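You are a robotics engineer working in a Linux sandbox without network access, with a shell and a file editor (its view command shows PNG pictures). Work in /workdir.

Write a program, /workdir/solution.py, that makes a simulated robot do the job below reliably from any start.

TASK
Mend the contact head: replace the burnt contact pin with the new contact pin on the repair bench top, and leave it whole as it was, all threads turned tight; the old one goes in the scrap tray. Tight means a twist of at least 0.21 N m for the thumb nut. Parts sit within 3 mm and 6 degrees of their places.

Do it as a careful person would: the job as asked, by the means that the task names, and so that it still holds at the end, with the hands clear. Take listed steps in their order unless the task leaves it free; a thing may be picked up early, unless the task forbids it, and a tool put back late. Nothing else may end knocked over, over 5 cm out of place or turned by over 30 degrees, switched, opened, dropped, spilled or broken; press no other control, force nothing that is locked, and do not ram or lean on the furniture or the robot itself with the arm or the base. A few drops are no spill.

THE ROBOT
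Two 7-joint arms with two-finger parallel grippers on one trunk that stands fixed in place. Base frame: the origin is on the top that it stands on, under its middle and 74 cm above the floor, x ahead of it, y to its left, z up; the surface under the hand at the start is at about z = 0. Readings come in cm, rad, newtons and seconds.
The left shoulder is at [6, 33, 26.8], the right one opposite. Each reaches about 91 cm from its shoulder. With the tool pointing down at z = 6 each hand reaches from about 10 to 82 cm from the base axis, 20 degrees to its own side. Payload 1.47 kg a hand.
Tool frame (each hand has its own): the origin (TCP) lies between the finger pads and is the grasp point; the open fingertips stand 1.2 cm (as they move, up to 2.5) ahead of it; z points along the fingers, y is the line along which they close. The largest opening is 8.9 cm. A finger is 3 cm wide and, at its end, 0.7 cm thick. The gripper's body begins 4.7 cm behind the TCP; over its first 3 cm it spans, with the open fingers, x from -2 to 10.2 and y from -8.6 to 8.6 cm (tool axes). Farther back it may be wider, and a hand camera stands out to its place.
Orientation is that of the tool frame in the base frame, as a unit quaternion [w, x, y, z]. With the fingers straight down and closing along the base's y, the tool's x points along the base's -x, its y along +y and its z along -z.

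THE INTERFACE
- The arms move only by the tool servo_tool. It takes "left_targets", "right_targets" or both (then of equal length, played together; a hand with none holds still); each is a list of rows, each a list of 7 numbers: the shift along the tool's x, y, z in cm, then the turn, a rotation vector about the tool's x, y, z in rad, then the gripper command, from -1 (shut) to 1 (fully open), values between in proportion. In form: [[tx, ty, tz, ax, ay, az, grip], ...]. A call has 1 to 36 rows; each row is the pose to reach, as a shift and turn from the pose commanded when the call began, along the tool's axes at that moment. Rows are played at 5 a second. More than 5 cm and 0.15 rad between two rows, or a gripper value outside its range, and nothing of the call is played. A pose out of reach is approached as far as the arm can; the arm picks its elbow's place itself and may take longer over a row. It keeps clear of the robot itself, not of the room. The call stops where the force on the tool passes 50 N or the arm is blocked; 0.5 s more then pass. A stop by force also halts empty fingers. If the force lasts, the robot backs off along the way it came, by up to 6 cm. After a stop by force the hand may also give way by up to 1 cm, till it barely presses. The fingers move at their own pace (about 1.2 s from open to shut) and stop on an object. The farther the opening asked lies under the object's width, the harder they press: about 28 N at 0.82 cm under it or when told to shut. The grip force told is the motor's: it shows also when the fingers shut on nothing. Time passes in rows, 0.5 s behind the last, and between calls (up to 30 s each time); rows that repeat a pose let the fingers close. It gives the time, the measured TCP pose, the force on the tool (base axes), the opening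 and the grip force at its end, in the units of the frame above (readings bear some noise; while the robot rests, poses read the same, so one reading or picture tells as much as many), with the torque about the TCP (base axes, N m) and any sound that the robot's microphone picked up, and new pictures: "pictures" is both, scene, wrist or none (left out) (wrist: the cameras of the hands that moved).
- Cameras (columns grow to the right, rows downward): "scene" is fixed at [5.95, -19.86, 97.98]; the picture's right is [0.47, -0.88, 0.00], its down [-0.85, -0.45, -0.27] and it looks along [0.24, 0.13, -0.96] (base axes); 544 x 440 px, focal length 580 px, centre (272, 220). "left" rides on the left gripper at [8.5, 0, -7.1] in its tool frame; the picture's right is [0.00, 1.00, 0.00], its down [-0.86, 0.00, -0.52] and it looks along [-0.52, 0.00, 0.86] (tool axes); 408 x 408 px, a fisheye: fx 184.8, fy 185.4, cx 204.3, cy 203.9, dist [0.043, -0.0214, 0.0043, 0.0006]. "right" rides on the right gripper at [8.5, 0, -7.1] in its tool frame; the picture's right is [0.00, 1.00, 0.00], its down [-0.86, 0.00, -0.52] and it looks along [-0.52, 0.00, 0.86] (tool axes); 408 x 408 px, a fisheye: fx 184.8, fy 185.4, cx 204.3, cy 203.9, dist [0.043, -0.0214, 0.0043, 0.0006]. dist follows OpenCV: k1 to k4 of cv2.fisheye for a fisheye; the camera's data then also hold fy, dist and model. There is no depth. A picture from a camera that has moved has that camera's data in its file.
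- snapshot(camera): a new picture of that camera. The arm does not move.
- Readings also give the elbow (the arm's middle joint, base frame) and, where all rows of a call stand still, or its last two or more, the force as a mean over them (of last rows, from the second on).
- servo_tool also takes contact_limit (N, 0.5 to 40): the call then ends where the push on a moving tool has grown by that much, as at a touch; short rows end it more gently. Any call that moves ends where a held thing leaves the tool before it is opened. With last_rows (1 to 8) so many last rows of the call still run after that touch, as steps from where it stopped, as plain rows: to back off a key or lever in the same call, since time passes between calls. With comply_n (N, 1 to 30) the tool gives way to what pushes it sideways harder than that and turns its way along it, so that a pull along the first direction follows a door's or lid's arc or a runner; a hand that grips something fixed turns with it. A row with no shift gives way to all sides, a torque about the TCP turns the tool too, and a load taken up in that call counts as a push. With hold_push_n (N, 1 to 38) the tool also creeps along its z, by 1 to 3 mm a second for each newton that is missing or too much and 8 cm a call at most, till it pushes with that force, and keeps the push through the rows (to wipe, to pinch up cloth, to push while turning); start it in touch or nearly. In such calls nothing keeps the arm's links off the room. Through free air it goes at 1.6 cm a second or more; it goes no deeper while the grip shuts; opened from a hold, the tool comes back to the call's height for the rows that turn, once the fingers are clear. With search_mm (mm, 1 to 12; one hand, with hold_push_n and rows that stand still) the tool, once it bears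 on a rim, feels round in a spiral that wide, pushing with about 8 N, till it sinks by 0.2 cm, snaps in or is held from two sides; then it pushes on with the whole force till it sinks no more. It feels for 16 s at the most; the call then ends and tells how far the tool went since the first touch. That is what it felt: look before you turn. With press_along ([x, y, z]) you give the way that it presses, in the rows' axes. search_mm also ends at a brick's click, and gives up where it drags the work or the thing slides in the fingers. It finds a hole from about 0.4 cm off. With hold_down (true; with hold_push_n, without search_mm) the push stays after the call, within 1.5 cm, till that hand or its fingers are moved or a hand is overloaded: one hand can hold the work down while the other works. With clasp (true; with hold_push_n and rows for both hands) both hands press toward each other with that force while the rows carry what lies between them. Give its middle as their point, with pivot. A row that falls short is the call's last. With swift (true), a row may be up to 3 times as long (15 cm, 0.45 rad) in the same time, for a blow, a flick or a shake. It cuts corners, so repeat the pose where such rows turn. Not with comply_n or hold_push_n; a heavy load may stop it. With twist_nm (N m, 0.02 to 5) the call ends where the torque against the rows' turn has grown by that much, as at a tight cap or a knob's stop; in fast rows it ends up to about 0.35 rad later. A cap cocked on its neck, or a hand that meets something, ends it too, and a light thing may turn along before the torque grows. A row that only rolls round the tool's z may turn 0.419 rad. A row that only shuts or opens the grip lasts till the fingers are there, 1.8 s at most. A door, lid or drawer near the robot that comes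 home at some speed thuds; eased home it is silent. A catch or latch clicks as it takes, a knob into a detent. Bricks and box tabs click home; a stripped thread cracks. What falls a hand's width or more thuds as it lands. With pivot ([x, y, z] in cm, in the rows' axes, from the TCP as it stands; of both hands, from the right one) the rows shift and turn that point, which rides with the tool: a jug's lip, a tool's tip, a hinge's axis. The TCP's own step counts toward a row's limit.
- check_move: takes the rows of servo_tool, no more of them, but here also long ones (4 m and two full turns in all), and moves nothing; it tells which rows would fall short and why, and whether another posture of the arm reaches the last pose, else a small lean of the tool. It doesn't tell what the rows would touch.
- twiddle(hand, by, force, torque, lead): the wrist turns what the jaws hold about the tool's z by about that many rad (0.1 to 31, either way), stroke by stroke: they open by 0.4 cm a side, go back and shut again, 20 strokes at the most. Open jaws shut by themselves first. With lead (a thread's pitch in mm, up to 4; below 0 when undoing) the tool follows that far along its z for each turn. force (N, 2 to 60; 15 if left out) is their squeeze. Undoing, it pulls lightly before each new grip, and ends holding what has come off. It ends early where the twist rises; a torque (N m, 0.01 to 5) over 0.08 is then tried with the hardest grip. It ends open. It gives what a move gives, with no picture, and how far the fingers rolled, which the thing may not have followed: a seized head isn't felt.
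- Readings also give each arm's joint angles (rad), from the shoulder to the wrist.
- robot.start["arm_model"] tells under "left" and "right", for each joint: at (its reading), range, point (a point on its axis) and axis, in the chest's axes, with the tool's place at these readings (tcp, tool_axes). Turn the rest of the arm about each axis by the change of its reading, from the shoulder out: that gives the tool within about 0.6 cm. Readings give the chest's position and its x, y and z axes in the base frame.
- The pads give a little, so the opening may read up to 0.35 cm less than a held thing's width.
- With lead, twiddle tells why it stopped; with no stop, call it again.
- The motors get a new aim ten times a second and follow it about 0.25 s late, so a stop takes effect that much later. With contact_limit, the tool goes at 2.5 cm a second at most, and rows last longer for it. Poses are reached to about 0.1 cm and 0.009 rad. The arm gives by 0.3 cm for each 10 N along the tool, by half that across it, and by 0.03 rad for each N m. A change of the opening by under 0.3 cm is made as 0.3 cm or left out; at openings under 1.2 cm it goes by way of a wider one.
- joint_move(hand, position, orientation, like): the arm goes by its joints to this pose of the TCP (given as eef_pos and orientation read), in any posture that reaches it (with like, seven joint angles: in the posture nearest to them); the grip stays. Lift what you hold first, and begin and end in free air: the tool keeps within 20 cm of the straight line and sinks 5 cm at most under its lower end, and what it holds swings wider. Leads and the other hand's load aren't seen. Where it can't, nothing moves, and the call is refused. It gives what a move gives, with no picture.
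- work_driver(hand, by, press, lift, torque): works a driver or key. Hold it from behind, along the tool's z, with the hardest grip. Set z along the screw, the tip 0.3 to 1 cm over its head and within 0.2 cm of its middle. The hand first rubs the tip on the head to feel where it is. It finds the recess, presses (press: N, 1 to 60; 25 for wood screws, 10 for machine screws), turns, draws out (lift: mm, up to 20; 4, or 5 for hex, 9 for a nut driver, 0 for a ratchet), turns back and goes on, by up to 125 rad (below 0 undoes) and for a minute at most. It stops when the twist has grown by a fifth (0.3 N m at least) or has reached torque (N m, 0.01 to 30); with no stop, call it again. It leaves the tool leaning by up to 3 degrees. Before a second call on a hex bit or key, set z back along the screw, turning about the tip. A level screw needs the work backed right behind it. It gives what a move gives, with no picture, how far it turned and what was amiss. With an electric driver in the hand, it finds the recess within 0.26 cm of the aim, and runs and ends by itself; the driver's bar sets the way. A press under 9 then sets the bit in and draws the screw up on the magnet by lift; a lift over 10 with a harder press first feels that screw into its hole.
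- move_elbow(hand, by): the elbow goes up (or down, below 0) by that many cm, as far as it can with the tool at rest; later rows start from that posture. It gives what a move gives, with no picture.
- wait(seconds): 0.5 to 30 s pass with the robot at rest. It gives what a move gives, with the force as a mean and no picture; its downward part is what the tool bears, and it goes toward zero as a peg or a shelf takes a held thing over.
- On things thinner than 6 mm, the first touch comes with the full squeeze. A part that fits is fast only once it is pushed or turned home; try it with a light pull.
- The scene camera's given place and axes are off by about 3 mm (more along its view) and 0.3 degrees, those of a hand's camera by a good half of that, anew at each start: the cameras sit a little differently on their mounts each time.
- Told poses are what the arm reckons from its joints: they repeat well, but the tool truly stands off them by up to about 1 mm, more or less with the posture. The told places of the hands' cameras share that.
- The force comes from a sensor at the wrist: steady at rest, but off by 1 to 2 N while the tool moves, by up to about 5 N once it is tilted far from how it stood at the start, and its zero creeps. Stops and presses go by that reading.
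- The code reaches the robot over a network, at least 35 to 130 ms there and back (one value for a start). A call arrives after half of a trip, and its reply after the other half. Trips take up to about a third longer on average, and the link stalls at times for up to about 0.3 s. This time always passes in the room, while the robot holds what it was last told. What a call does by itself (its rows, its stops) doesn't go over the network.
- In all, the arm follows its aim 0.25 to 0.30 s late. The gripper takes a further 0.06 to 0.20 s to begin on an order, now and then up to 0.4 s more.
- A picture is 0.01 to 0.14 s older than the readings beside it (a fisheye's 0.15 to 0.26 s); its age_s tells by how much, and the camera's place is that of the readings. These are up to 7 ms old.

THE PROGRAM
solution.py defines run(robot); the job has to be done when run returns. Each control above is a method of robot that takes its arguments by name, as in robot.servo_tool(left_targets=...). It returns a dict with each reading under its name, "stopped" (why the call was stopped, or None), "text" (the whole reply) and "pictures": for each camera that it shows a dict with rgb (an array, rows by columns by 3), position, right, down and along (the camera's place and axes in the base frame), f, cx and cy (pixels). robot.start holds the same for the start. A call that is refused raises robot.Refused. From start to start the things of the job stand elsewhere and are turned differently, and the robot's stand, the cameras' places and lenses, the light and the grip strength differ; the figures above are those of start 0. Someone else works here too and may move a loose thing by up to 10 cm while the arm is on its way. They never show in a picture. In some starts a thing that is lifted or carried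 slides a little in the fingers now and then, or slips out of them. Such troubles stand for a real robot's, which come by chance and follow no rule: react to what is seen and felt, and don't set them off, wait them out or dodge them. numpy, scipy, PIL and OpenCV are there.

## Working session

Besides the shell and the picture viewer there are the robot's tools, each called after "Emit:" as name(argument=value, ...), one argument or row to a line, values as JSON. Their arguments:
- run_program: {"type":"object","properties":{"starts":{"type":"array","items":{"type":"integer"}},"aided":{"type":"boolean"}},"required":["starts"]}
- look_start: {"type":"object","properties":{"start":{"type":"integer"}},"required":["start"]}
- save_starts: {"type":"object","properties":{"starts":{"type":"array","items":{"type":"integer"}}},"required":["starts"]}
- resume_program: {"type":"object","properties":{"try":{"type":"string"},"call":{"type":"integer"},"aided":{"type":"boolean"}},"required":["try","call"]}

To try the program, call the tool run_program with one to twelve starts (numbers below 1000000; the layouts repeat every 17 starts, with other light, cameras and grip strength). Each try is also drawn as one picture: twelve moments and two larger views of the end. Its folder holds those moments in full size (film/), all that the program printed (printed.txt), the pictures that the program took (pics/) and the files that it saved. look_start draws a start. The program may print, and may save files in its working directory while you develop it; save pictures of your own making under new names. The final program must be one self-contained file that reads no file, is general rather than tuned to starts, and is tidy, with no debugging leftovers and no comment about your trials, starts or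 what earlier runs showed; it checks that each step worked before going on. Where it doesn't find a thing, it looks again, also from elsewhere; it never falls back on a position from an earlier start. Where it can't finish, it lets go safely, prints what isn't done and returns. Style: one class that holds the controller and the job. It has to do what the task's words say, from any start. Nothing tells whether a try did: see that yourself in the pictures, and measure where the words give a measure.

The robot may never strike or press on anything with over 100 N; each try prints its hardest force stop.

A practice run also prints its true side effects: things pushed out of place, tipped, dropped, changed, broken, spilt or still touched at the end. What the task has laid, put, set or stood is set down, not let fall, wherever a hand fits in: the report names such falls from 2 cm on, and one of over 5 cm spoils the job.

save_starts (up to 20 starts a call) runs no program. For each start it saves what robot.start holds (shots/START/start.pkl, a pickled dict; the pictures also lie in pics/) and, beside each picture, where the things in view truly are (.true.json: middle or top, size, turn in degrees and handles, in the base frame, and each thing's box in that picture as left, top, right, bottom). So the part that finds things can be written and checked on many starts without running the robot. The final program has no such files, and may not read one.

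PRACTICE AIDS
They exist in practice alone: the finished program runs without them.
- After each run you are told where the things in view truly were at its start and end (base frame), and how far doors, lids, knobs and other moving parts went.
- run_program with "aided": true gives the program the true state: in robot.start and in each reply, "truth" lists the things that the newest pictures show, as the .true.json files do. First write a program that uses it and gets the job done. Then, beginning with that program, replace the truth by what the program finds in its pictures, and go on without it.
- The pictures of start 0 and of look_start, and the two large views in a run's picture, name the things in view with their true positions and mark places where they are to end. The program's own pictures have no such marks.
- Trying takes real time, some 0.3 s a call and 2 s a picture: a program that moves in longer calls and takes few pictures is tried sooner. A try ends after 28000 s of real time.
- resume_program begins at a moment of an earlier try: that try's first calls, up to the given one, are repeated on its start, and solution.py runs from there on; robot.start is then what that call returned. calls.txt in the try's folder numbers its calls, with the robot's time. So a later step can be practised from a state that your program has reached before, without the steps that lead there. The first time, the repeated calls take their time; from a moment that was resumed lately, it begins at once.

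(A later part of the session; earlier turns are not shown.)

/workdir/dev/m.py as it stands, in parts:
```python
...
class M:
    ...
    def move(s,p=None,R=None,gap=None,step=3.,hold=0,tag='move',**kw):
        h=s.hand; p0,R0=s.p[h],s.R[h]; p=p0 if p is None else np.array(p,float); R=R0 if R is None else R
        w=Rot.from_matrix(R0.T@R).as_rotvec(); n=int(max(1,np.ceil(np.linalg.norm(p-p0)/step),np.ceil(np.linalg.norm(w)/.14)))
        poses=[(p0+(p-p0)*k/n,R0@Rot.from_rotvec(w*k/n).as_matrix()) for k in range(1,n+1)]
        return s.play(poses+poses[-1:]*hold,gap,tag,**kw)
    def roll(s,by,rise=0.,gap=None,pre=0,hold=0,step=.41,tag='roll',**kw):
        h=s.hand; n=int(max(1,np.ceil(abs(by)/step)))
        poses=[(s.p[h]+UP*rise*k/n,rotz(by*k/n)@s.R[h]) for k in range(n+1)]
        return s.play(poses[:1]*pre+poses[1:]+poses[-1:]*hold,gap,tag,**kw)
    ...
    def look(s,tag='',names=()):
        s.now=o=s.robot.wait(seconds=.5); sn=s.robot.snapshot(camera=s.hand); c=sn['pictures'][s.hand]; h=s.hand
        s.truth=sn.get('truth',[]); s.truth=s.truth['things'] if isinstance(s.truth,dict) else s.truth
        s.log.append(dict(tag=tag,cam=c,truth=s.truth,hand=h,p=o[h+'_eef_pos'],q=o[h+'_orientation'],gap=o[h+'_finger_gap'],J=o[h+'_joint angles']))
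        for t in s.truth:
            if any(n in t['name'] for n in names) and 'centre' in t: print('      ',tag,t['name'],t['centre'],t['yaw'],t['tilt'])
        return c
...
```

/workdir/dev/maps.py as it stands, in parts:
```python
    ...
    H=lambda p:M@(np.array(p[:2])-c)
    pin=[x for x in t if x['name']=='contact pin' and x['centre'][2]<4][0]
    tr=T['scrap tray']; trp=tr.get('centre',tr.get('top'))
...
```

View /workdir/pics/a.png

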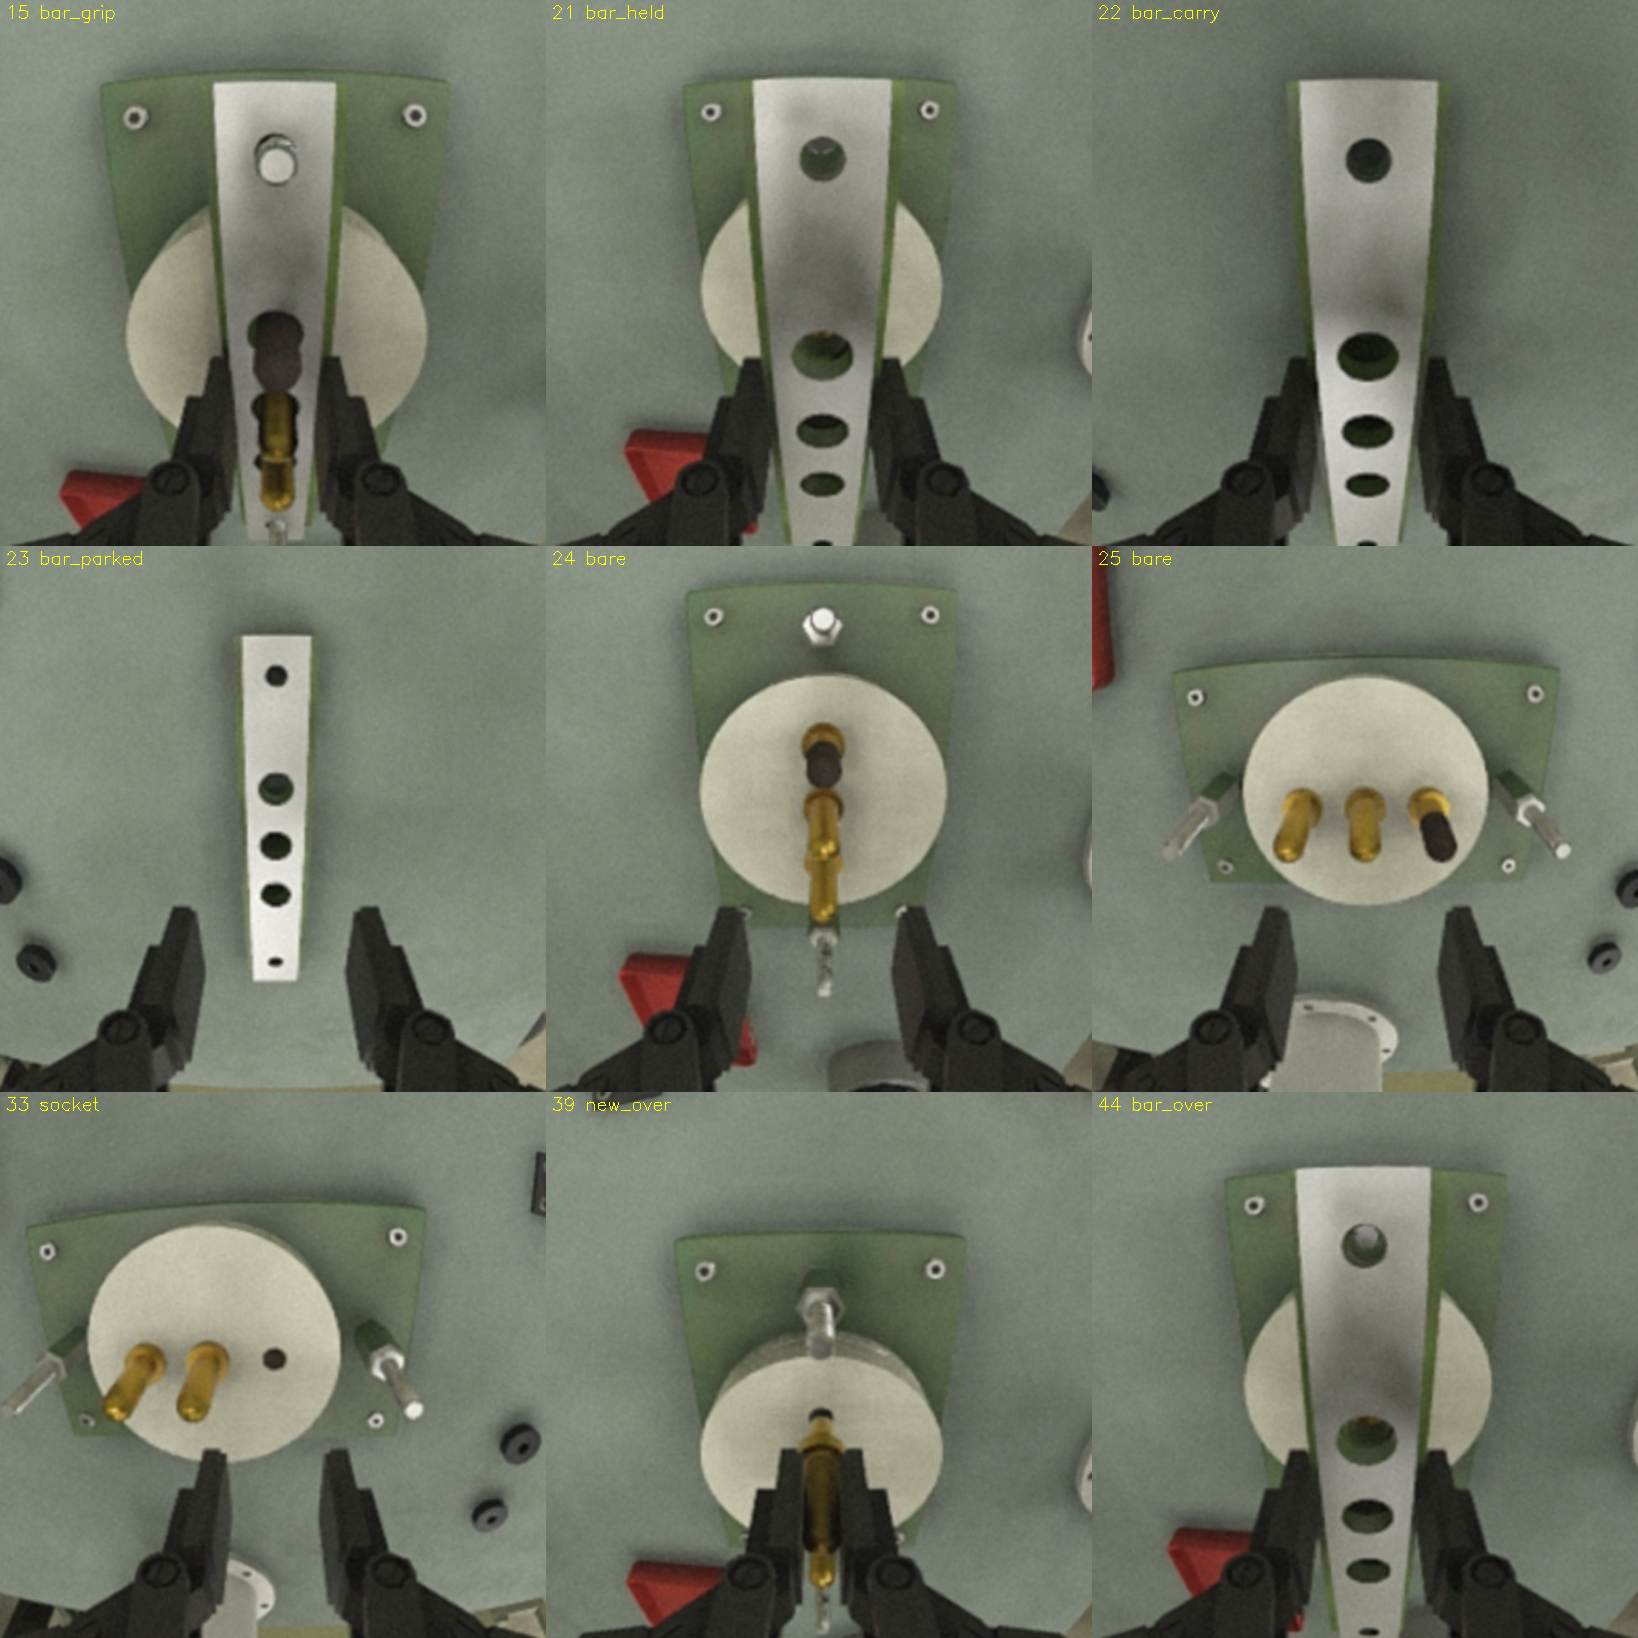

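```bash
cd /workdir; R=runs/011_start0; grep -v "travel" $R/printed.txt | sed 's/the force on the tool changed by as much as was asked; the comm/CONTACT/; s/contact pin/pin/; s/^   *//' | awk '/ pin \[/ {next} {print}' | awk '/nut_pick/{f=1} f' | cut -c1-140 | head -62
```

```text
nut_pick thumb nut [34.6, -37.5, 0.8] 160.0 0
nut_pick thumb nut [29.6, -42.5, 0.8] -180.0 0
 402.4 move [34.5, -37.61, 2.65] F [0.5, 0.0, 0.2] T [-0.01, 0.07, 0.0] gap 4.44 0.0 J7 -0.96 el 56 
 404.4 grip [34.49, -37.6, 2.65] F [0.6, -0.1, 0.4] T [0.01, 0.09, 0.0] gap 3.0 22.2 J7 -0.94 el 56 
nut_grip2 thumb nut [34.6, -37.4, 0.8] 160.0 0
nut_grip2 thumb nut [29.6, -42.5, 0.8] -180.0 0
nut_over thumb nut [20.5, -12.5, 10.9] -39.0 0
nut_over thumb nut [29.6, -42.5, 0.8] -180.0 0
 417.4 move [20.61, -12.42, 10.79] F [0.7, -0.2, 0.5] T [0.06, 0.11, -0.01] gap 3.0 21.9 J7 -2.62 el 54 stopped in d): the force on the tool
nut_on thumb nut [20.4, -12.5, 8.9] -39.0 0
nut_on thumb nut [29.6, -42.5, 0.8] -180.0 0
 419.7 move [20.61, -12.42, 10.79] F [0.6, -0.3, 0.4] T [0.06, 0.1, -0.01] gap 3.0 22.3 J7 -2.62 el 54 
 425.3 roll [20.51, -12.38, 10.59] F [-4.3, 0.6, 0.9] T [0.08, 0.13, 0.01] gap 3.0 22.0 J7 2.08 el 48 
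nut_turn thumb nut [20.5, -12.5, 8.8] 13.0 0
nut_turn thumb nut [29.6, -42.5, 0.8] -180.0 0
 434.9 roll [20.51, -12.39, 10.41] F [-3.5, 0.3, 0.7] T [0.14, 0.16, 0.02] gap 2.96 21.7 J7 2.09 el 48 
nut_turn thumb nut [20.5, -12.5, 8.7] 65.0 0
nut_turn thumb nut [29.6, -42.5, 0.8] -180.0 0
 446.4 roll [20.51, -12.34, 10.34] F [-5.1, 2.1, 1.0] T [0.18, 0.17, 0.03] gap 2.92 21.8 J7 2.10 el 48 
 455.4 roll [20.5, -12.32, 10.21] F [-4.0, 2.2, 0.6] T [0.17, 0.18, 0.02] gap 2.96 21.1 J7 2.09 el 48 
 465.0 roll [20.52, -12.34, 10.09] F [-3.9, 2.1, 1.0] T [0.15, 0.27, 0.02] gap 3.0 21.6 J7 2.10 el 48 
 475.1 roll [20.49, -12.39, 10.0] F [-4.1, -0.3, 2.2] T [0.14, 0.02, 0.01] gap 2.96 21.5 J7 2.11 el 48 
 484.2 roll [20.48, -12.31, 9.92] F [-2.0, -0.5, 1.4] T [0.02, -0.03, 0.02] gap 2.96 21.8 J7 1.84 el 50 stopped in d): the torque grew by th
nut_turn thumb nut [20.5, -12.5, 8.2] -23.0 0
nut_turn thumb nut [29.6, -42.5, 0.8] -180.0 0
 486.5 move [20.48, -12.31, 9.92] F [-0.9, -1.6, 2.4] T [0.12, -0.12, 0.0] gap 2.96 27.2 J7 1.84 el 50 
 487.5 tight [20.48, -12.31, 9.92] F [-0.4, -1.0, 0.5] T [0.04, -0.16, 0.04] gap 2.96 27.4 J7 1.86 el 49 
 488.4 tight [20.48, -12.32, 9.92] F [1.2, 0.6, 0.1] T [0.01, 0.23, -0.03] gap 2.96 27.3 J7 1.88 el 49 
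 489.4 tight [20.48, -12.31, 9.92] F [-0.9, -1.5, 2.2] T [0.11, -0.21, 0.0] gap 2.96 27.5 J7 1.89 el 49 
 490.4 tight [20.49, -12.31, 9.92] F [0.9, -0.1, 0.0] T [-0.04, 0.02, 0.03] gap 2.96 27.4 J7 1.91 el 49 
 491.4 tight [20.49, -12.31, 9.92] F [1.3, 0.2, 0.2] T [0.07, 0.28, -0.05] gap 2.96 27.6 J7 1.93 el 49 
 492.3 tight [20.49, -12.31, 9.92] F [0.3, -1.0, 1.7] T [0.14, 0.06, -0.04] gap 2.96 27.5 J7 1.95 el 49 
 493.3 tight [20.5, -12.31, 9.92] F [0.0, -1.3, 0.4] T [0.08, -0.17, 0.05] gap 2.96 27.7 J7 1.96 el 49 
 494.3 tight [20.5, -12.31, 9.92] F [1.0, 0.2, 0.2] T [0.0, 0.14, 0.01] gap 2.96 27.9 J7 1.98 el 49 
 495.3 tight [20.5, -12.31, 9.91] F [1.2, 0.4, 0.1] T [0.05, 0.26, -0.04] gap 2.96 27.2 J7 2.00 el 49 
 496.2 tight [20.5, -12.31, 9.91] F [1.3, 0.0, 0.3] T [0.08, 0.3, -0.03] gap 2.96 27.4 J7 2.02 el 49 
 497.2 tight [20.51, -12.31, 9.91] F [-0.3, -1.1, 1.8] T [0.08, -0.09, -0.02] gap 2.96 27.3 J7 2.04 el 49 
 498.2 tight [20.51, -12.31, 9.91] F [-0.5, -0.9, 0.7] T [0.07, -0.17, 0.03] gap 2.96 27.8 J7 2.06 el 49 
 499.8 move [20.51, -12.31, 9.91] F [0.3, -0.5, 0.2] T [0.08, 0.06, -0.01] gap 4.44 0.2 J7 2.06 el 49 
 500.7 move [20.6, -12.48, 13.99] F [-0.2, -0.8, -0.1] T [0.09, -0.01, -0.01] gap 4.44 0.0 J7 2.06 el 47 
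nut_done thumb nut [20.5, -12.5, 8.1] -38.0 0
nut_done thumb nut [29.6, -42.5, 0.8] -180.0 0
nut_pick thumb nut [20.5, -12.5, 8.1] -38.0 0
nut_pick thumb nut [29.6, -42.5, 0.8] -180.0 0
 511.4 move [29.58, -42.55, 2.61] F [0.3, -0.4, 0.3] T [0.05, 0.05, -0.02] gap 4.44 0.0 J7 -0.81 el 56 
 513.4 grip [29.56, -42.55, 2.61] F [0.4, -0.4, 0.4] T [0.05, 0.07, -0.01] gap 2.92 21.3 J7 -0.81 el 56 
nut_grip2 thumb nut [20.5, -12.5, 8.1] -38.0 0
nut_grip2 thumb nut [29.6, -42.5, 0.8] -179.0 0
nut_over thumb nut [20.5, -12.5, 8.1] -38.0 0
nut_over thumb nut [31.3, -23.2, 10.9] -37.0 0
 525.8 move [31.41, -23.17, 10.8] F [0.5, -0.5, 0.5] T [0.05, 0.05, 0.0] gap 2.96 21.1 J7 -2.43 el 54 stopped in d): the force on the tool c
nut_on thumb nut [20.5, -12.5, 8.1] -38.0 0
nut_on thumb nut [31.3, -23.2, 8.9] -37.0 0
 528.1 move [31.41, -23.17, 10.8] F [-0.9, -1.1, 3.1] T [0.05, 0.07, -0.01] gap 2.96 21.5 J7 -2.43 el 54 
 532.4 roll [31.34, -23.11, 10.68] F [-1.5, 2.6, 0.5] T [0.09, 0.06, -0.01] gap 2.96 21.3 J7 2.36 el 54 
nut_turn thumb nut [20.5, -12.5, 8.1] -38.0 0
nut_turn thumb nut [31.3, -23.2, 8.8] 14.0 0
 542.9 roll [31.39, -23.09, 10.46] F [-2.4, 2.1, 0.9] T [0.1, 0.01, 0.02] gap 2.96 22.1 J7 2.37 el 54 
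nut_turn thumb nut [20.5, -12.5, 8.1] -38.0 0
nut_turn thumb nut [31.3, -23.2, 8.7] 64.0 0
 553.8 roll [31.38, -23.1, 10.34] F [-0.8, 2.6, 0.1] T [0.1, -0.01, 0.02] gap 3.0 21.3 J7 2.37 el 54 
 562.0 roll [31.37, -23.1, 10.27] F [-1.9, 2.5, 1.1] T [0.08, 0.0, 0.0] gap 2.96 21.6 J7 2.36 el 54 
```

```bash
cd /workdir; tail -6 runs/011_start0/calls.txt; cat > dev/t1.py <<'EOF'
def run(robot):
    s=M(robot); s.hand=h='right'; s.gap[h]=0
    s.roll(0,gap=4.,hold=1); s.roll(2.5,tag='back'); s.move(gap=0,hold=2,tag='grip')
    for i in range(16):
        s.roll(-.05,hold=1,tag='tight')
        if i%4==3: s.look('t',['nut','body'])
EOF
cat dev/m.py dev/t1.py > solution.py
```

```text
365 603.9 s servo_tool
366 604.9 s servo_tool
367 606.5 s servo_tool
368 607.4 s servo_tool
369 608.5 s wait
370 608.5 s snapshot
```

Emit:
resume_program(
  try="runs/011_start0",
  call=366,
  aided=true,
)

```text
start 0: the program ran to its end; ended at 630 s after 27 calls; force stops 0; side effects: ch nut1 is still touched; picture: runs/012_start0/film.png
truly, at the start (base frame, cm): contact pin middle [24.0, -15.8, 6.3], turned -45.0 degrees; contact pin middle [26.0, -17.8, 6.3], turned -45.0 degrees; contact pin middle [45.5, -11.5, 3.1], turned -67.0 degrees; guide bar middle [26.0, -17.8, 6.1], turned -45.0 degrees; clamp bar middle [26.0, -17.8, 7.0], turned -45.0 degrees; thumb nut middle [20.6, -12.4, 8.1], turned -45.0 degrees; thumb nut middle [31.4, -23.2, 8.1], turned -45.0 degrees; burnt contact pin middle [28.0, -19.8, 6.3], turned -45.0 degrees; scrap tray top [19.0, 4.8, 0.4], turned -45.0 degrees; leaflet middle [55.3, 3.8, 13.3], turned -49.0 degrees; contact head body middle [26.0, -17.8, 4.6], turned -45.0 degrees; scrap tray middle [19.0, 4.8, 1.3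], turned -45.0 degrees
truly, at the end (base frame, cm): contact pin middle [23.9, -15.8, 6.3], turned -45.0 degrees; contact pin middle [25.9, -17.8, 6.3], turned -45.0 degrees; contact pin middle [27.9, -19.7, 6.3], turned -58.0 degrees; guide bar middle [25.9, -17.8, 6.1], turned -44.0 degrees; clamp bar middle [25.9, -17.9, 7.0], turned -44.0 degrees; thumb nut middle [20.5, -12.5, 8.1], turned -38.0 degrees; thumb nut middle [31.3, -23.1, 8.1], turned -99.0 degrees; burnt contact pin middle [19.0, 4.8, 3.5], turned 162.0 degrees; scrap tray top [19.0, 4.9, 0.4], turned -45.0 degrees; contact head body middle [25.9, -17.8, 4.6], turned -45.0 degrees; scrap tray middle [19.0, 4.9, 1.3], turned -45.0 degrees; leaflet middle [55.3, 3.8, 13.3], turned -49.0 degrees
 [0.06, 0.04, -0.01] gap 3.96 0.0 J7 2.53 el 54 
 608.2 back [31.4, -23.03, 9.92] F [0.2, -0.4, 0.1] T [0.04, 0.03, -0.01] gap 3.96 0.0 J7 0.32 el 55 
 609.8 grip [31.39, -23.12, 9.92] F [0.2, -3.8, 1.3] T [0.05, 0.05, 0.0] gap 2.96 27.8 J7 0.32 el 55 
 610.8 tight [31.38, -23.12, 9.92] F [2.1, -4.6, 0.1] T [0.03, 0.04, 0.13] gap 2.96 27.4 J7 0.36 el 55 
 611.8 tight [31.38, -23.13, 9.92] F [2.0, -4.8, 0.5] T [0.04, 0.02, 0.13] gap 2.96 28.0 J7 0.41 el 55 
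 612.7 tight [31.39, -23.13, 9.92] F [2.1, -4.1, 0.3] T [0.04, 0.08, 0.14] gap 2.96 28.1 J7 0.45 el 55 
 613.7 tight [31.38, -23.13, 9.92] F [1.7, -4.2, 0.5] T [0.03, 0.02, 0.11] gap 2.96 27.9 J7 0.49 el 55 
       t thumb nut [20.5, -12.5, 8.1] -38.0 0
       t thumb nut [31.3, -23.1, 8.1] -66.0 0
       t contact head body [25.9, -17.8, 4.6] -45.0 0
 615.8 tight [31.41, -23.16, 9.91] F [1.9, -4.6, 0.3] T [0.03, 0.05, 0.13] gap 2.96 27.9 J7 0.54 el 55 
 616.8 tight [31.4, -23.17, 9.91] F [2.5, -4.1, 0.3] T [-0.17, 0.06, 0.17] gap 2.96 28.1 J7 0.58 el 55 
 617.8 tight [31.4, -23.17, 9.91] F [1.6, -4.4, 0.5] T [0.0, 0.05, 0.18] gap 2.96 28.2 J7 0.62 el 55 
 618.7 tight [31.4, -23.17, 9.91] F [2.5, -3.6, 0.1] T [0.01, 0.13, 0.15] gap 2.96 27.8 J7 0.67 el 55 
       t thumb nut [20.5, -12.5, 8.1] -38.0 0
       t thumb nut [31.3, -23.1, 8.1] -77.0 0
       t contact head body [25.9, -17.8, 4.6] -45.0 0
 620.8 tight [31.4, -23.17, 9.91] F [2.1, -4.2, 0.1] T [-0.08, 0.01, 0.2] gap 2.96 27.6 J7 0.71 el 55 
 621.8 tight [31.4, -23.18, 9.91] F [1.6, -4.6, 0.8] T [-0.02, 0.04, 0.16] gap 2.96 27.4 J7 0.76 el 55 
 622.8 tight [31.38, -23.18, 9.91] F [2.0, -4.0, 0.2] T [-0.11, 0.15, 0.2] gap 2.96 27.9 J7 0.80 el 55 
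 623.7 tight [31.39, -23.18, 9.91] F [0.3, -5.1, 0.5] T [0.09, 0.11, 0.17] gap 2.96 28.0 J7 0.84 el 55 
       t thumb nut [20.5, -12.5, 8.1] -38.0 0
       t thumb nut [31.3, -23.1, 8.1] -89.0 0
       t contact head body [25.9, -17.8, 4.6] -45.0 0
 625.8 tight [31.39, -23.18, 9.9] F [-0.7, -5.7, 1.7] T [-0.03, 0.0, 0.22] gap 2.96 28.3 J7 0.89 el 55 
 626.8 tight [31.39, -23.19, 9.9] F [-1.6, -6.3, 2.5] T [0.03, -0.01, 0.24] gap 2.96 27.5 J7 0.93 el 55 
 627.7 tight [31.39, -23.19, 9.9] F [-1.8, -7.0, 2.6] T [0.15, -0.14, 0.19] gap 2.96 27.9 J7 0.98 el 55 
 628.7 tight [31.37, -23.18, 9.89] F [-0.1, -5.9, 1.1] T [0.05, 0.07, 0.28] gap 2.96 28.0 J7 1.02 el 55 
       t thumb nut [20.5, -12.5, 8.1] -38.0 0
       t thumb nut [31.3, -23.1, 8.1] -99.0 0
       t contact head body [25.9, -17.8, 4.6] -45.0 0
```

```bash
cd /workdir; R=$(ls -d runs/* | tail -1); echo $R; head -12 $R/printed.txt
```

```text
runs/012_start0
 606.3 roll [31.39, -23.08, 9.9] F [0.2, -0.4, 0.1] T [0.06, 0.04, -0.01] gap 3.96 0.0 J7 2.53 el 54 
 608.2 back [31.4, -23.03, 9.92] F [0.2, -0.4, 0.1] T [0.04, 0.03, -0.01] gap 3.96 0.0 J7 0.32 el 55 
 609.8 grip [31.39, -23.12, 9.92] F [0.2, -3.8, 1.3] T [0.05, 0.05, 0.0] gap 2.96 27.8 J7 0.32 el 55 
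 610.8 tight [31.38, -23.12, 9.92] F [2.1, -4.6, 0.1] T [0.03, 0.04, 0.13] gap 2.96 27.4 J7 0.36 el 55 
 611.8 tight [31.38, -23.13, 9.92] F [2.0, -4.8, 0.5] T [0.04, 0.02, 0.13] gap 2.96 28.0 J7 0.41 el 55 
 612.7 tight [31.39, -23.13, 9.92] F [2.1, -4.1, 0.3] T [0.04, 0.08, 0.14] gap 2.96 28.1 J7 0.45 el 55 
 613.7 tight [31.38, -23.13, 9.92] F [1.7, -4.2, 0.5] T [0.03, 0.02, 0.11] gap 2.96 27.9 J7 0.49 el 55 
       t thumb nut [20.5, -12.5, 8.1] -38.0 0
       t thumb nut [31.3, -23.1, 8.1] -66.0 0
       t contact head body [25.9, -17.8, 4.6] -45.0 0
 615.8 tight [31.41, -23.16, 9.91] F [1.9, -4.6, 0.3] T [0.03, 0.05, 0.13] gap 2.96 27.9 J7 0.54 el 55 
 616.8 tight [31.4, -23.17, 9.91] F [2.5, -4.1, 0.3] T [-0.17, 0.06, 0.17] gap 2.96 28.1 J7 0.58 el 55 
```

```bash
cd /workdir; ls; ls dev runs; cat dev/cam.py; cat dev/m.py; cat dev/j1.py; cat dev/show.py
```

```text
dev
pics
runs
shots
solution.py
start0
dev:
base.py
cam.py
e1.py
e2.py
e3.py
e4.py
e5.py
j1.py
m.py
maps.py
show.py
t1.py

runs:
002_start0
003_start0
004_start0
005_start0
006_start7
007_start2
008_start2
009_start0
010_start0
011_start0
012_start0
import numpy as np, cv2, json
def load(path):
    c=json.load(open(path+'.json')); c['rgb']=cv2.imread(path+'.png')[:,:,::-1].copy(); return c
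def project(c,P):
    P=np.asarray(P,float)-np.asarray(c['position']); x=P@np.asarray(c['right']); y=P@np.asarray(c['down']); z=P@np.asarray(c['along'])
    if c.get('model')=='fisheye':
        r=np.hypot(x,y)+1e-12; t=np.arctan2(r,z); k=c['dist']; td=t*(1+k[0]*t**2+k[1]*t**4+k[2]*t**6+k[3]*t**8)
        return np.stack([c['cx']+c['f']*td*x/r,c['cy']+c['fy']*td*y/r],-1)
    return np.stack([c['cx']+c['f']*x/z,c['cy']+c['f']*y/z],-1)
def rays(c,uv):
    uv=np.asarray(uv,float); x=(uv[...,0]-c['cx'])/c['f']; y=(uv[...,1]-c['cy'])/c.get('fy',c['f'])
    if c.get('model')=='fisheye':
        td=np.hypot(x,y)+1e-12; t=td.copy(); k=c['dist']
        for _ in range(8): t=td/(1+k[0]*t**2+k[1]*t**4+k[2]*t**6+k[3]*t**8)
        x,y,z=np.sin(t)*x/td,np.sin(t)*y/td,np.cos(t)
    else: z=np.ones_like(x)
    d=x[...,None]*np.asarray(c['right'])+y[...,None]*np.asarray(c['down'])+z[...,None]*np.asarray(c['along'])
    return d/np.linalg.norm(d,axis=-1,keepdims=True)
def onz(c,uv,z):
    d=rays(c,uv); p=np.asarray(c['position']); return p+d*((z-p[2])/d[...,2])[...,None]
def view(c,target,half,size=600,up=(0,0,1)):
    "pinhole view from the camera toward target, half = half width in cm at the target"
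    p=np.asarray(c['position']); a=np.asarray(target,float)-p; a/=np.linalg.norm(a)
    r=np.cross(a,up); r/=np.linalg.norm(r); d=np.cross(a,r)
    g=np.linspace(-half,half,size); P=np.asarray(target,float)+g[None,:,None]*r+g[:,None,None]*d
    uv=project(c,P).astype(np.float32)
    return cv2.remap(c['rgb'],uv[...,0],uv[...,1],cv2.INTER_CUBIC)
import numpy as np, cv2, pickle, re
from scipy.spatial.transform import Rotation as Rot
UP=np.array([0,0,1.])
SH={'left':np.array([6.,33.]),'right':np.array([6.,-33.])}
OPEN=8.88; TIP=2.46
def wrap(a): return (a+np.pi)%(2*np.pi)-np.pi
def rotz(a): return Rot.from_rotvec([0,0,a]).as_matrix()
def facing(h): return rotz(h)@np.diag([1.,-1,-1])
class M:
    def __init__(s,robot):
        s.robot=robot; s.now=robot.start; s.p={}; s.R={}; s.gap={}; s.log=[]
        for h in SH: s.sync(h); s.gap[h]=s.now[h+'_finger_gap']
        s.hand='right'
    def sync(s,h):
        s.p[h]=np.array(s.now[h+'_eef_pos'],float); q=s.now[h+'_orientation']; s.R[h]=Rot.from_quat([*q[1:],q[0]]).as_matrix()
    def az(s,p): return np.arctan2(*(np.asarray(p)[:2]-SH[s.hand])[::-1])
    def heading(s): R=s.R[s.hand]; return np.arctan2(R[1,0],R[0,0])
    def rho(s): return wrap(s.heading()-s.az(s.p[s.hand]))
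    def say(s,tag):
        o=s.now;h=s.hand
        print('%6.1f'%o['clock'],tag,o[h+'_eef_pos'],'F',o[h+'_ft_force'],'T',o[h+'_wrist_torque'],'gap',o[h+'_finger_gap'],o[h+'_grasp_force'],'J7 %.2f el %.0f'%(o[h+'_joint angles'][6],o[h+'_elbow'][2]),(o['stopped'] or '')[:11]+(o['stopped'] or '')[28:90],*[ (k,v) for k,v in o.items() if not k.startswith(('left','right','chest','truth','pict','text','clock','stopped'))])
    def play(s,poses,gap=None,tag='',**kw):
        h=s.hand; gap=s.gap[h] if gap is None else gap; g=float(np.clip(2*gap/OPEN-1,-1,1))
        while poses:
            part=poses[:36]; rows=[]; last=np.zeros(3)
            for p,R in part:
                w=Rot.from_matrix(s.R[h].T@R).as_rotvec(); n=np.linalg.norm(w)
                if n>1e-6:
                    alt=w*(1-2*np.pi/n)
                    if np.linalg.norm(alt-last)<np.linalg.norm(w-last): w=alt
                if np.linalg.norm(w)>6.0: break
                rows.append([*map(float,s.R[h].T@(p-s.p[h])),*map(float,w),g]); last=w
            part=part[:len(rows)]; poses=poses[len(rows):]
            s.now=s.robot.servo_tool(**{h+'_targets':rows},**kw); s.gap[h]=gap
            if tag: s.say(tag)
            if s.now['stopped'] or 'hold_push_n' in kw or 'comply_n' in kw:
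                p0,R0=s.p[h],s.R[h]; s.sync(h); d=part[-1][0]-p0
                if "row's line" in (s.now['stopped'] or '') and np.linalg.norm(d)>1e-6 and np.allclose(R0,part[-1][1]):
                    s.p[h]=p0+d*(d@(s.p[h]-p0))/(d@d); s.R[h]=R0
                if s.now['stopped']: return False
            else: s.p[h],s.R[h]=part[-1]
        return True
    def move(s,p=None,R=None,gap=None,step=3.,hold=0,tag='move',**kw):
        h=s.hand; p0,R0=s.p[h],s.R[h]; p=p0 if p is None else np.array(p,float); R=R0 if R is None else R
        w=Rot.from_matrix(R0.T@R).as_rotvec(); n=int(max(1,np.ceil(np.linalg.norm(p-p0)/step),np.ceil(np.linalg.norm(w)/.14)))
        poses=[(p0+(p-p0)*k/n,R0@Rot.from_rotvec(w*k/n).as_matrix()) for k in range(1,n+1)]
        return s.play(poses+poses[-1:]*hold,gap,tag,**kw)
    def roll(s,by,rise=0.,gap=None,pre=0,hold=0,step=.41,tag='roll',**kw):
        h=s.hand; n=int(max(1,np.ceil(abs(by)/step)))
        poses=[(s.p[h]+UP*rise*k/n,rotz(by*k/n)@s.R[h]) for k in range(n+1)]
        return s.play(poses[:1]*pre+poses[1:]+poses[-1:]*hold,gap,tag,**kw)
    def travel(s,p,heading,z=15.,gap=None):
        h=s.hand; p=np.array(p,float)
        if s.p[h][2]<z-.1: s.move([*s.p[h][:2],z],facing(s.heading()),tag='')
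        p0=s.p[h]; r0,r1=[np.linalg.norm(q[:2]-SH[h]) for q in(p0,p)]; a0,a1=s.az(p0),s.az(p); h0,h1=a0+s.rho(),a1+wrap(heading-a1)
        z1=max(z,p[2])
        n=int(max(1,np.ceil(np.linalg.norm([r1-r0,(a1-a0)*max(r0,r1),z1-p0[2]])/3.5),np.ceil(abs(h1-h0)/.14)))
        poses=[]
        for t in np.linspace(0,1,n+1)[1:]:
            a=a0+(a1-a0)*t; poses.append((np.array([*(SH[h]+(r0+(r1-r0)*t)*np.array([np.cos(a),np.sin(a)])),p0[2]+(z1-p0[2])*t]),facing(h0+(h1-h0)*t)))
        ok=s.play(poses,gap,'travel')
        s.p[h]=(s.p[h]+np.array(s.now[h+'_eef_pos']))/2
        if ok: s.move([*p[:2],z1],facing(heading),tag='')
        if ok and p[2]<z: ok=s.move(p,tag='')
        return ok
    def look(s,tag='',names=()):
        s.now=o=s.robot.wait(seconds=.5); sn=s.robot.snapshot(camera=s.hand); c=sn['pictures'][s.hand]; h=s.hand
        s.truth=sn.get('truth',[]); s.truth=s.truth['things'] if isinstance(s.truth,dict) else s.truth
        s.log.append(dict(tag=tag,cam=c,truth=s.truth,hand=h,p=o[h+'_eef_pos'],q=o[h+'_orientation'],gap=o[h+'_finger_gap'],J=o[h+'_joint angles']))
        for t in s.truth:
            if any(n in t['name'] for n in names) and 'centre' in t: print('      ',tag,t['name'],t['centre'],t['yaw'],t['tilt'])
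        return c
    def force(s): return np.array(s.now[s.hand+'_ft_force'])
    def save(s): pickle.dump(s.log,open('log.pkl','wb'))
def run(robot):
    s=M(robot)
    try: job(s)
    finally: s.save()
def job(s):
    c=np.array([26,-17.8,0]); a=np.radians(-45); u=np.array([np.cos(a),np.sin(a),0]); v=np.array([-np.sin(a),np.cos(a),0])
    P=lambda x,y,z: c+x*u+y*v+z*UP
    s.hand='left'; s.travel([6+26*np.cos(-.8),33+26*np.sin(-.8),50],-.8-2.3,z=35,gap=2)
    s.hand=h='right'
    s.travel(P(5,0,30),s.az(P(5,0,0))-2.6); s.look('survey')
    for hd in (a,a+np.pi/2,a+np.pi):
        d=np.array([np.cos(hd),np.sin(hd),0]); s.travel(c+UP*15-2*d,hd); s.look('calib')
    parks=[P(20,-8,0),P(20,-15,0)]; seats=[]
    for k,x in enumerate((-7.6,7.6)):
        n=P(x,0,0); az=s.az(n)
        s.travel(n+13*UP,az-2.7,z=13,gap=4.4); s.look('nut_above')
        s.move(n+10.05*UP,contact_limit=5); s.move(gap=2.2,hold=3,tag='grip'); s.look('nut_grip')
        for i in range(12):
            s.roll(5.4,.107+.2,2.2,pre=1,hold=2)
            if s.force()[2]>-3.5:
                z=s.p[h].copy()
                if s.move(z+.6*UP,step=.15,contact_limit=4,tag='pull'): break
                s.move(z,tag='')
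            s.roll(-5.4,-.2,3.9,pre=1,tag='')
        s.move(s.p[h]+UP*3.5); s.look('nut_held',['nut'])
        s.travel(parks[k]+UP*4,s.az(parks[k])+1.,z=14); s.look('nut_carry',['nut'])
        s.move(parks[k]+UP*2.,contact_limit=3,step=.3); s.move(gap=4.4); s.move(s.p[h]+UP*6); s.look('nut_parked',['nut'])
    bars=[(6.6,2.6,P(29,-5,0)),(5.6,3.4,P(37,-5,0))]
    for z,w,park in bars:
        s.travel(P(0,0,13),a,z=13,gap=w+1.2); s.look('bar_above',['bar'])
        s.move(P(0,0,z+TIP+.13),contact_limit=4); s.move(gap=w-.9,hold=3,tag='grip'); s.look('bar_grip',['bar'])
        s.move(P(0,0,13.5),step=.5,contact_limit=8,hold=2); s.look('bar_held',['bar','pin'])
        s.travel(park+UP*4,a+np.pi/2,z=14); s.look('bar_carry',['bar'])
        s.move(park+UP*2.,contact_limit=3,step=.3); s.move(gap=w+1.4); s.move(s.p[h]+UP*8); s.look('bar_parked',['bar'])
    for hd in (a,a+np.pi/2,a+np.pi):
        d=np.array([np.cos(hd),np.sin(hd),0]); s.travel(c+UP*14-2*d,hd,z=14); s.look('bare')
    s.travel(P(2.8,0,14),a,z=14,gap=2.6); s.look('pin_above',['pin'])
    s.move(P(2.8,0,9.),contact_limit=4); s.move(gap=0,hold=3,tag='grip'); s.look('pin_grip',['pin'])
    s.move(P(2.8,0,12),step=.5,contact_limit=10,hold=2); s.look('pin_held',['pin']);s.move(P(2.8,0,16.5)); s.look('pin_held',['pin'])
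    t=P(-21,11,0)
    s.travel(t+UP*8,s.az(t)+np.pi/2,z=16.5); s.look('tray',['burnt'])
    s.move(t+UP*5.,contact_limit=3,step=.3); s.move(gap=3); s.move(s.p[h]+UP*8); s.look('pin_tray',['burnt'])
    for hd in (a+np.pi/2,a):
        d=np.array([np.cos(hd),np.sin(hd),0]); s.travel(P(2.8,0,13)-2*d,hd,z=14); s.look('socket')
    n=np.array([45.5,-11.5,0])
    s.travel(n+UP*11,a,z=14,gap=3.5); s.look('new_above',['pin'])
    s.move(n+UP*5.8,contact_limit=4); s.look('new_at'); s.move(gap=0,hold=3,tag='grip'); s.look('new_grip',['pin'])
    s.move(n+UP*10); s.look('new_held',['pin'])
    s.travel(P(2.8,0,11.5),a,z=16.5); s.look('new_over',['pin'])
    s.move(P(2.8,0,8.7),contact_limit=4,step=.2); s.look('new_in',['pin'])
    s.move(gap=2.6); s.move(s.p[h]+UP*5); s.look('new_set',['pin'])
    for z,w,park in bars[::-1]:
        s.travel(park+UP*8,a+np.pi/2,z=14,gap=w+1.4); s.look('bar_pick',['bar'])
        s.move(park+UP*(TIP+.2),contact_limit=4); s.move(gap=w-.9,hold=3,tag='grip'); s.look('bar_grip2',['bar'])
        s.travel(P(0,0,12.8),a,z=14); s.look('bar_over',['bar','pin'])
        s.move(P(0,0,z+TIP-.2),contact_limit=4,step=.2); s.look('bar_in',['bar','pin'])
        s.move(gap=w+1.2); s.move(P(0,0,14)); s.look('bar_set',['bar','pin'])
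    for k,x in enumerate((-7.6,7.6)):
        n=P(x,0,0); az=s.az(n)
        s.travel(parks[k]+UP*8,s.az(parks[k])+1.,z=14,gap=4.4); s.look('nut_pick',['nut'])
        s.move(parks[k]+UP*2.65,contact_limit=4); s.move(gap=2.2,hold=3,tag='grip'); s.look('nut_grip2',['nut'])
        s.travel(n+UP*12.8,az+2.7,z=14); s.look('nut_over',['nut'])
        s.move(n+UP*10.2,contact_limit=3,step=.2); s.look('nut_on',['nut'])
        s.move(s.p[h]-.1*UP,hold=2)
        for i in range(10):
            ok=s.roll(-5.4,-.107,2.2,pre=1,hold=2,twist_nm=.1)
            if i<2 or not ok: s.look('nut_turn',['nut'])
            if not ok: break
            s.roll(5.4,0,3.9,pre=1,tag='')
        s.move(gap=0,hold=2)
        for i in range(12):
            s.roll(-.02,hold=1,tag='tight')
            if s.now[h+'_wrist_torque'][2]>.35: break
        s.move(gap=4.4,hold=2); s.move(n+UP*14); s.look('nut_done',['nut'])
import sys,pickle; sys.path.insert(0,'/workdir/dev')
from cam import *
def sheet(ims,cols,out='/workdir/pics/a.png'):
    ims=list(ims)+[np.zeros_like(ims[0])]*(-len(ims)%cols)
    cv2.imwrite(out,np.vstack([np.hstack(ims[r:r+cols]) for r in range(0,len(ims),cols)])[:,:,::-1])
def crop(e,box=(0,0,408,408),k=1.,label=''):
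    im=cv2.resize(e['cam']['rgb'][box[1]:box[3],box[0]:box[2]],None,fx=k,fy=k,interpolation=cv2.INTER_CUBIC)
    cv2.putText(im,label+e['tag'],(5,18),0,.6,(255,255,0),1); return im
if __name__=='__main__':
    L=pickle.load(open(sys.argv[1]+'/log.pkl','rb'))
    if len(sys.argv)==2: print([(i,e['tag']) for i,e in enumerate(L)])
    else:
        idx=eval(sys.argv[2]); box=eval(sys.argv[3]); k=float(sys.argv[4]); cols=int(sys.argv[5])
        sheet([crop(L[i],box,k,str(i)+' ') for i in idx],cols)
```

```bash
cd /workdir; python3 dev/show.py runs/011_start0; python3 dev/show.py runs/011_start0 "[0,1,2,3,4,5,6,7,8,9,10,11]" "(0,0,408,408)" 1 4; cat start0/pics/000_scene.true.json | head -c 3500; cat start0/pics/000_right.json
```

```text
[(0, 'survey'), (1, 'calib'), (2, 'calib'), (3, 'calib'), (4, 'nut_above'), (5, 'nut_grip'), (6, 'nut_held'), (7, 'nut_carry'), (8, 'nut_parked'), (9, 'nut_above'), (10, 'nut_grip'), (11, 'nut_held'), (12, 'nut_carry'), (13, 'nut_parked'), (14, 'bar_above'), (15, 'bar_grip'), (16, 'bar_held'), (17, 'bar_carry'), (18, 'bar_parked'), (19, 'bar_above'), (20, 'bar_grip'), (21, 'bar_held'), (22, 'bar_carry'), (23, 'bar_parked'), (24, 'bare'), (25, 'bare'), (26, 'bare'), (27, 'pin_above'), (28, 'pin_grip'), (29, 'pin_held'), (30, 'pin_held'), (31, 'tray'), (32, 'pin_tray'), (33, 'socket'), (34, 'socket'), (35, 'new_above'), (36, 'new_at'), (37, 'new_grip'), (38, 'new_held'), (39, 'new_over'), (40, 'new_in'), (41, 'new_set'), (42, 'bar_pick'), (43, 'bar_grip2'), (44, 'bar_over'), (45, 'bar_in'), (46, 'bar_set'), (47, 'bar_pick'), (48, 'bar_grip2'), (49, 'bar_over'), (50, 'bar_in'), (51, 'bar_set'), (52, 'nut_pick'), (53, 'nut_grip2'), (54, 'nut_over'), (55, 'nut_on'), (56, 'nut_turn'), (57, 'nut_turn'), (58, 'nut_turn'), (59, 'nut_done'), (60, 'nut_pick'),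 (61, 'nut_grip2'), (62, 'nut_over'), (63, 'nut_on'), (64, 'nut_turn'), (65, 'nut_turn'), (66, 'nut_turn'), (67, 'nut_done')]
{"position": [36.6, -44.09, 36.76], "right": [-0.0005, 1.0, -0.0001], "down": [0.8557, 0.0005, 0.5174], "along": [0.5174, 0.0001, -0.8557], "f": 184.8, "cx": 204.3, "cy": 203.9, "fy": 185.4, "dist": [0.043, -0.0214, 0.0043, 0.0006], "model": "fisheye", "age_s": 0.164}cat: start0/pics/000_scene.true.json: No such file or directory
```

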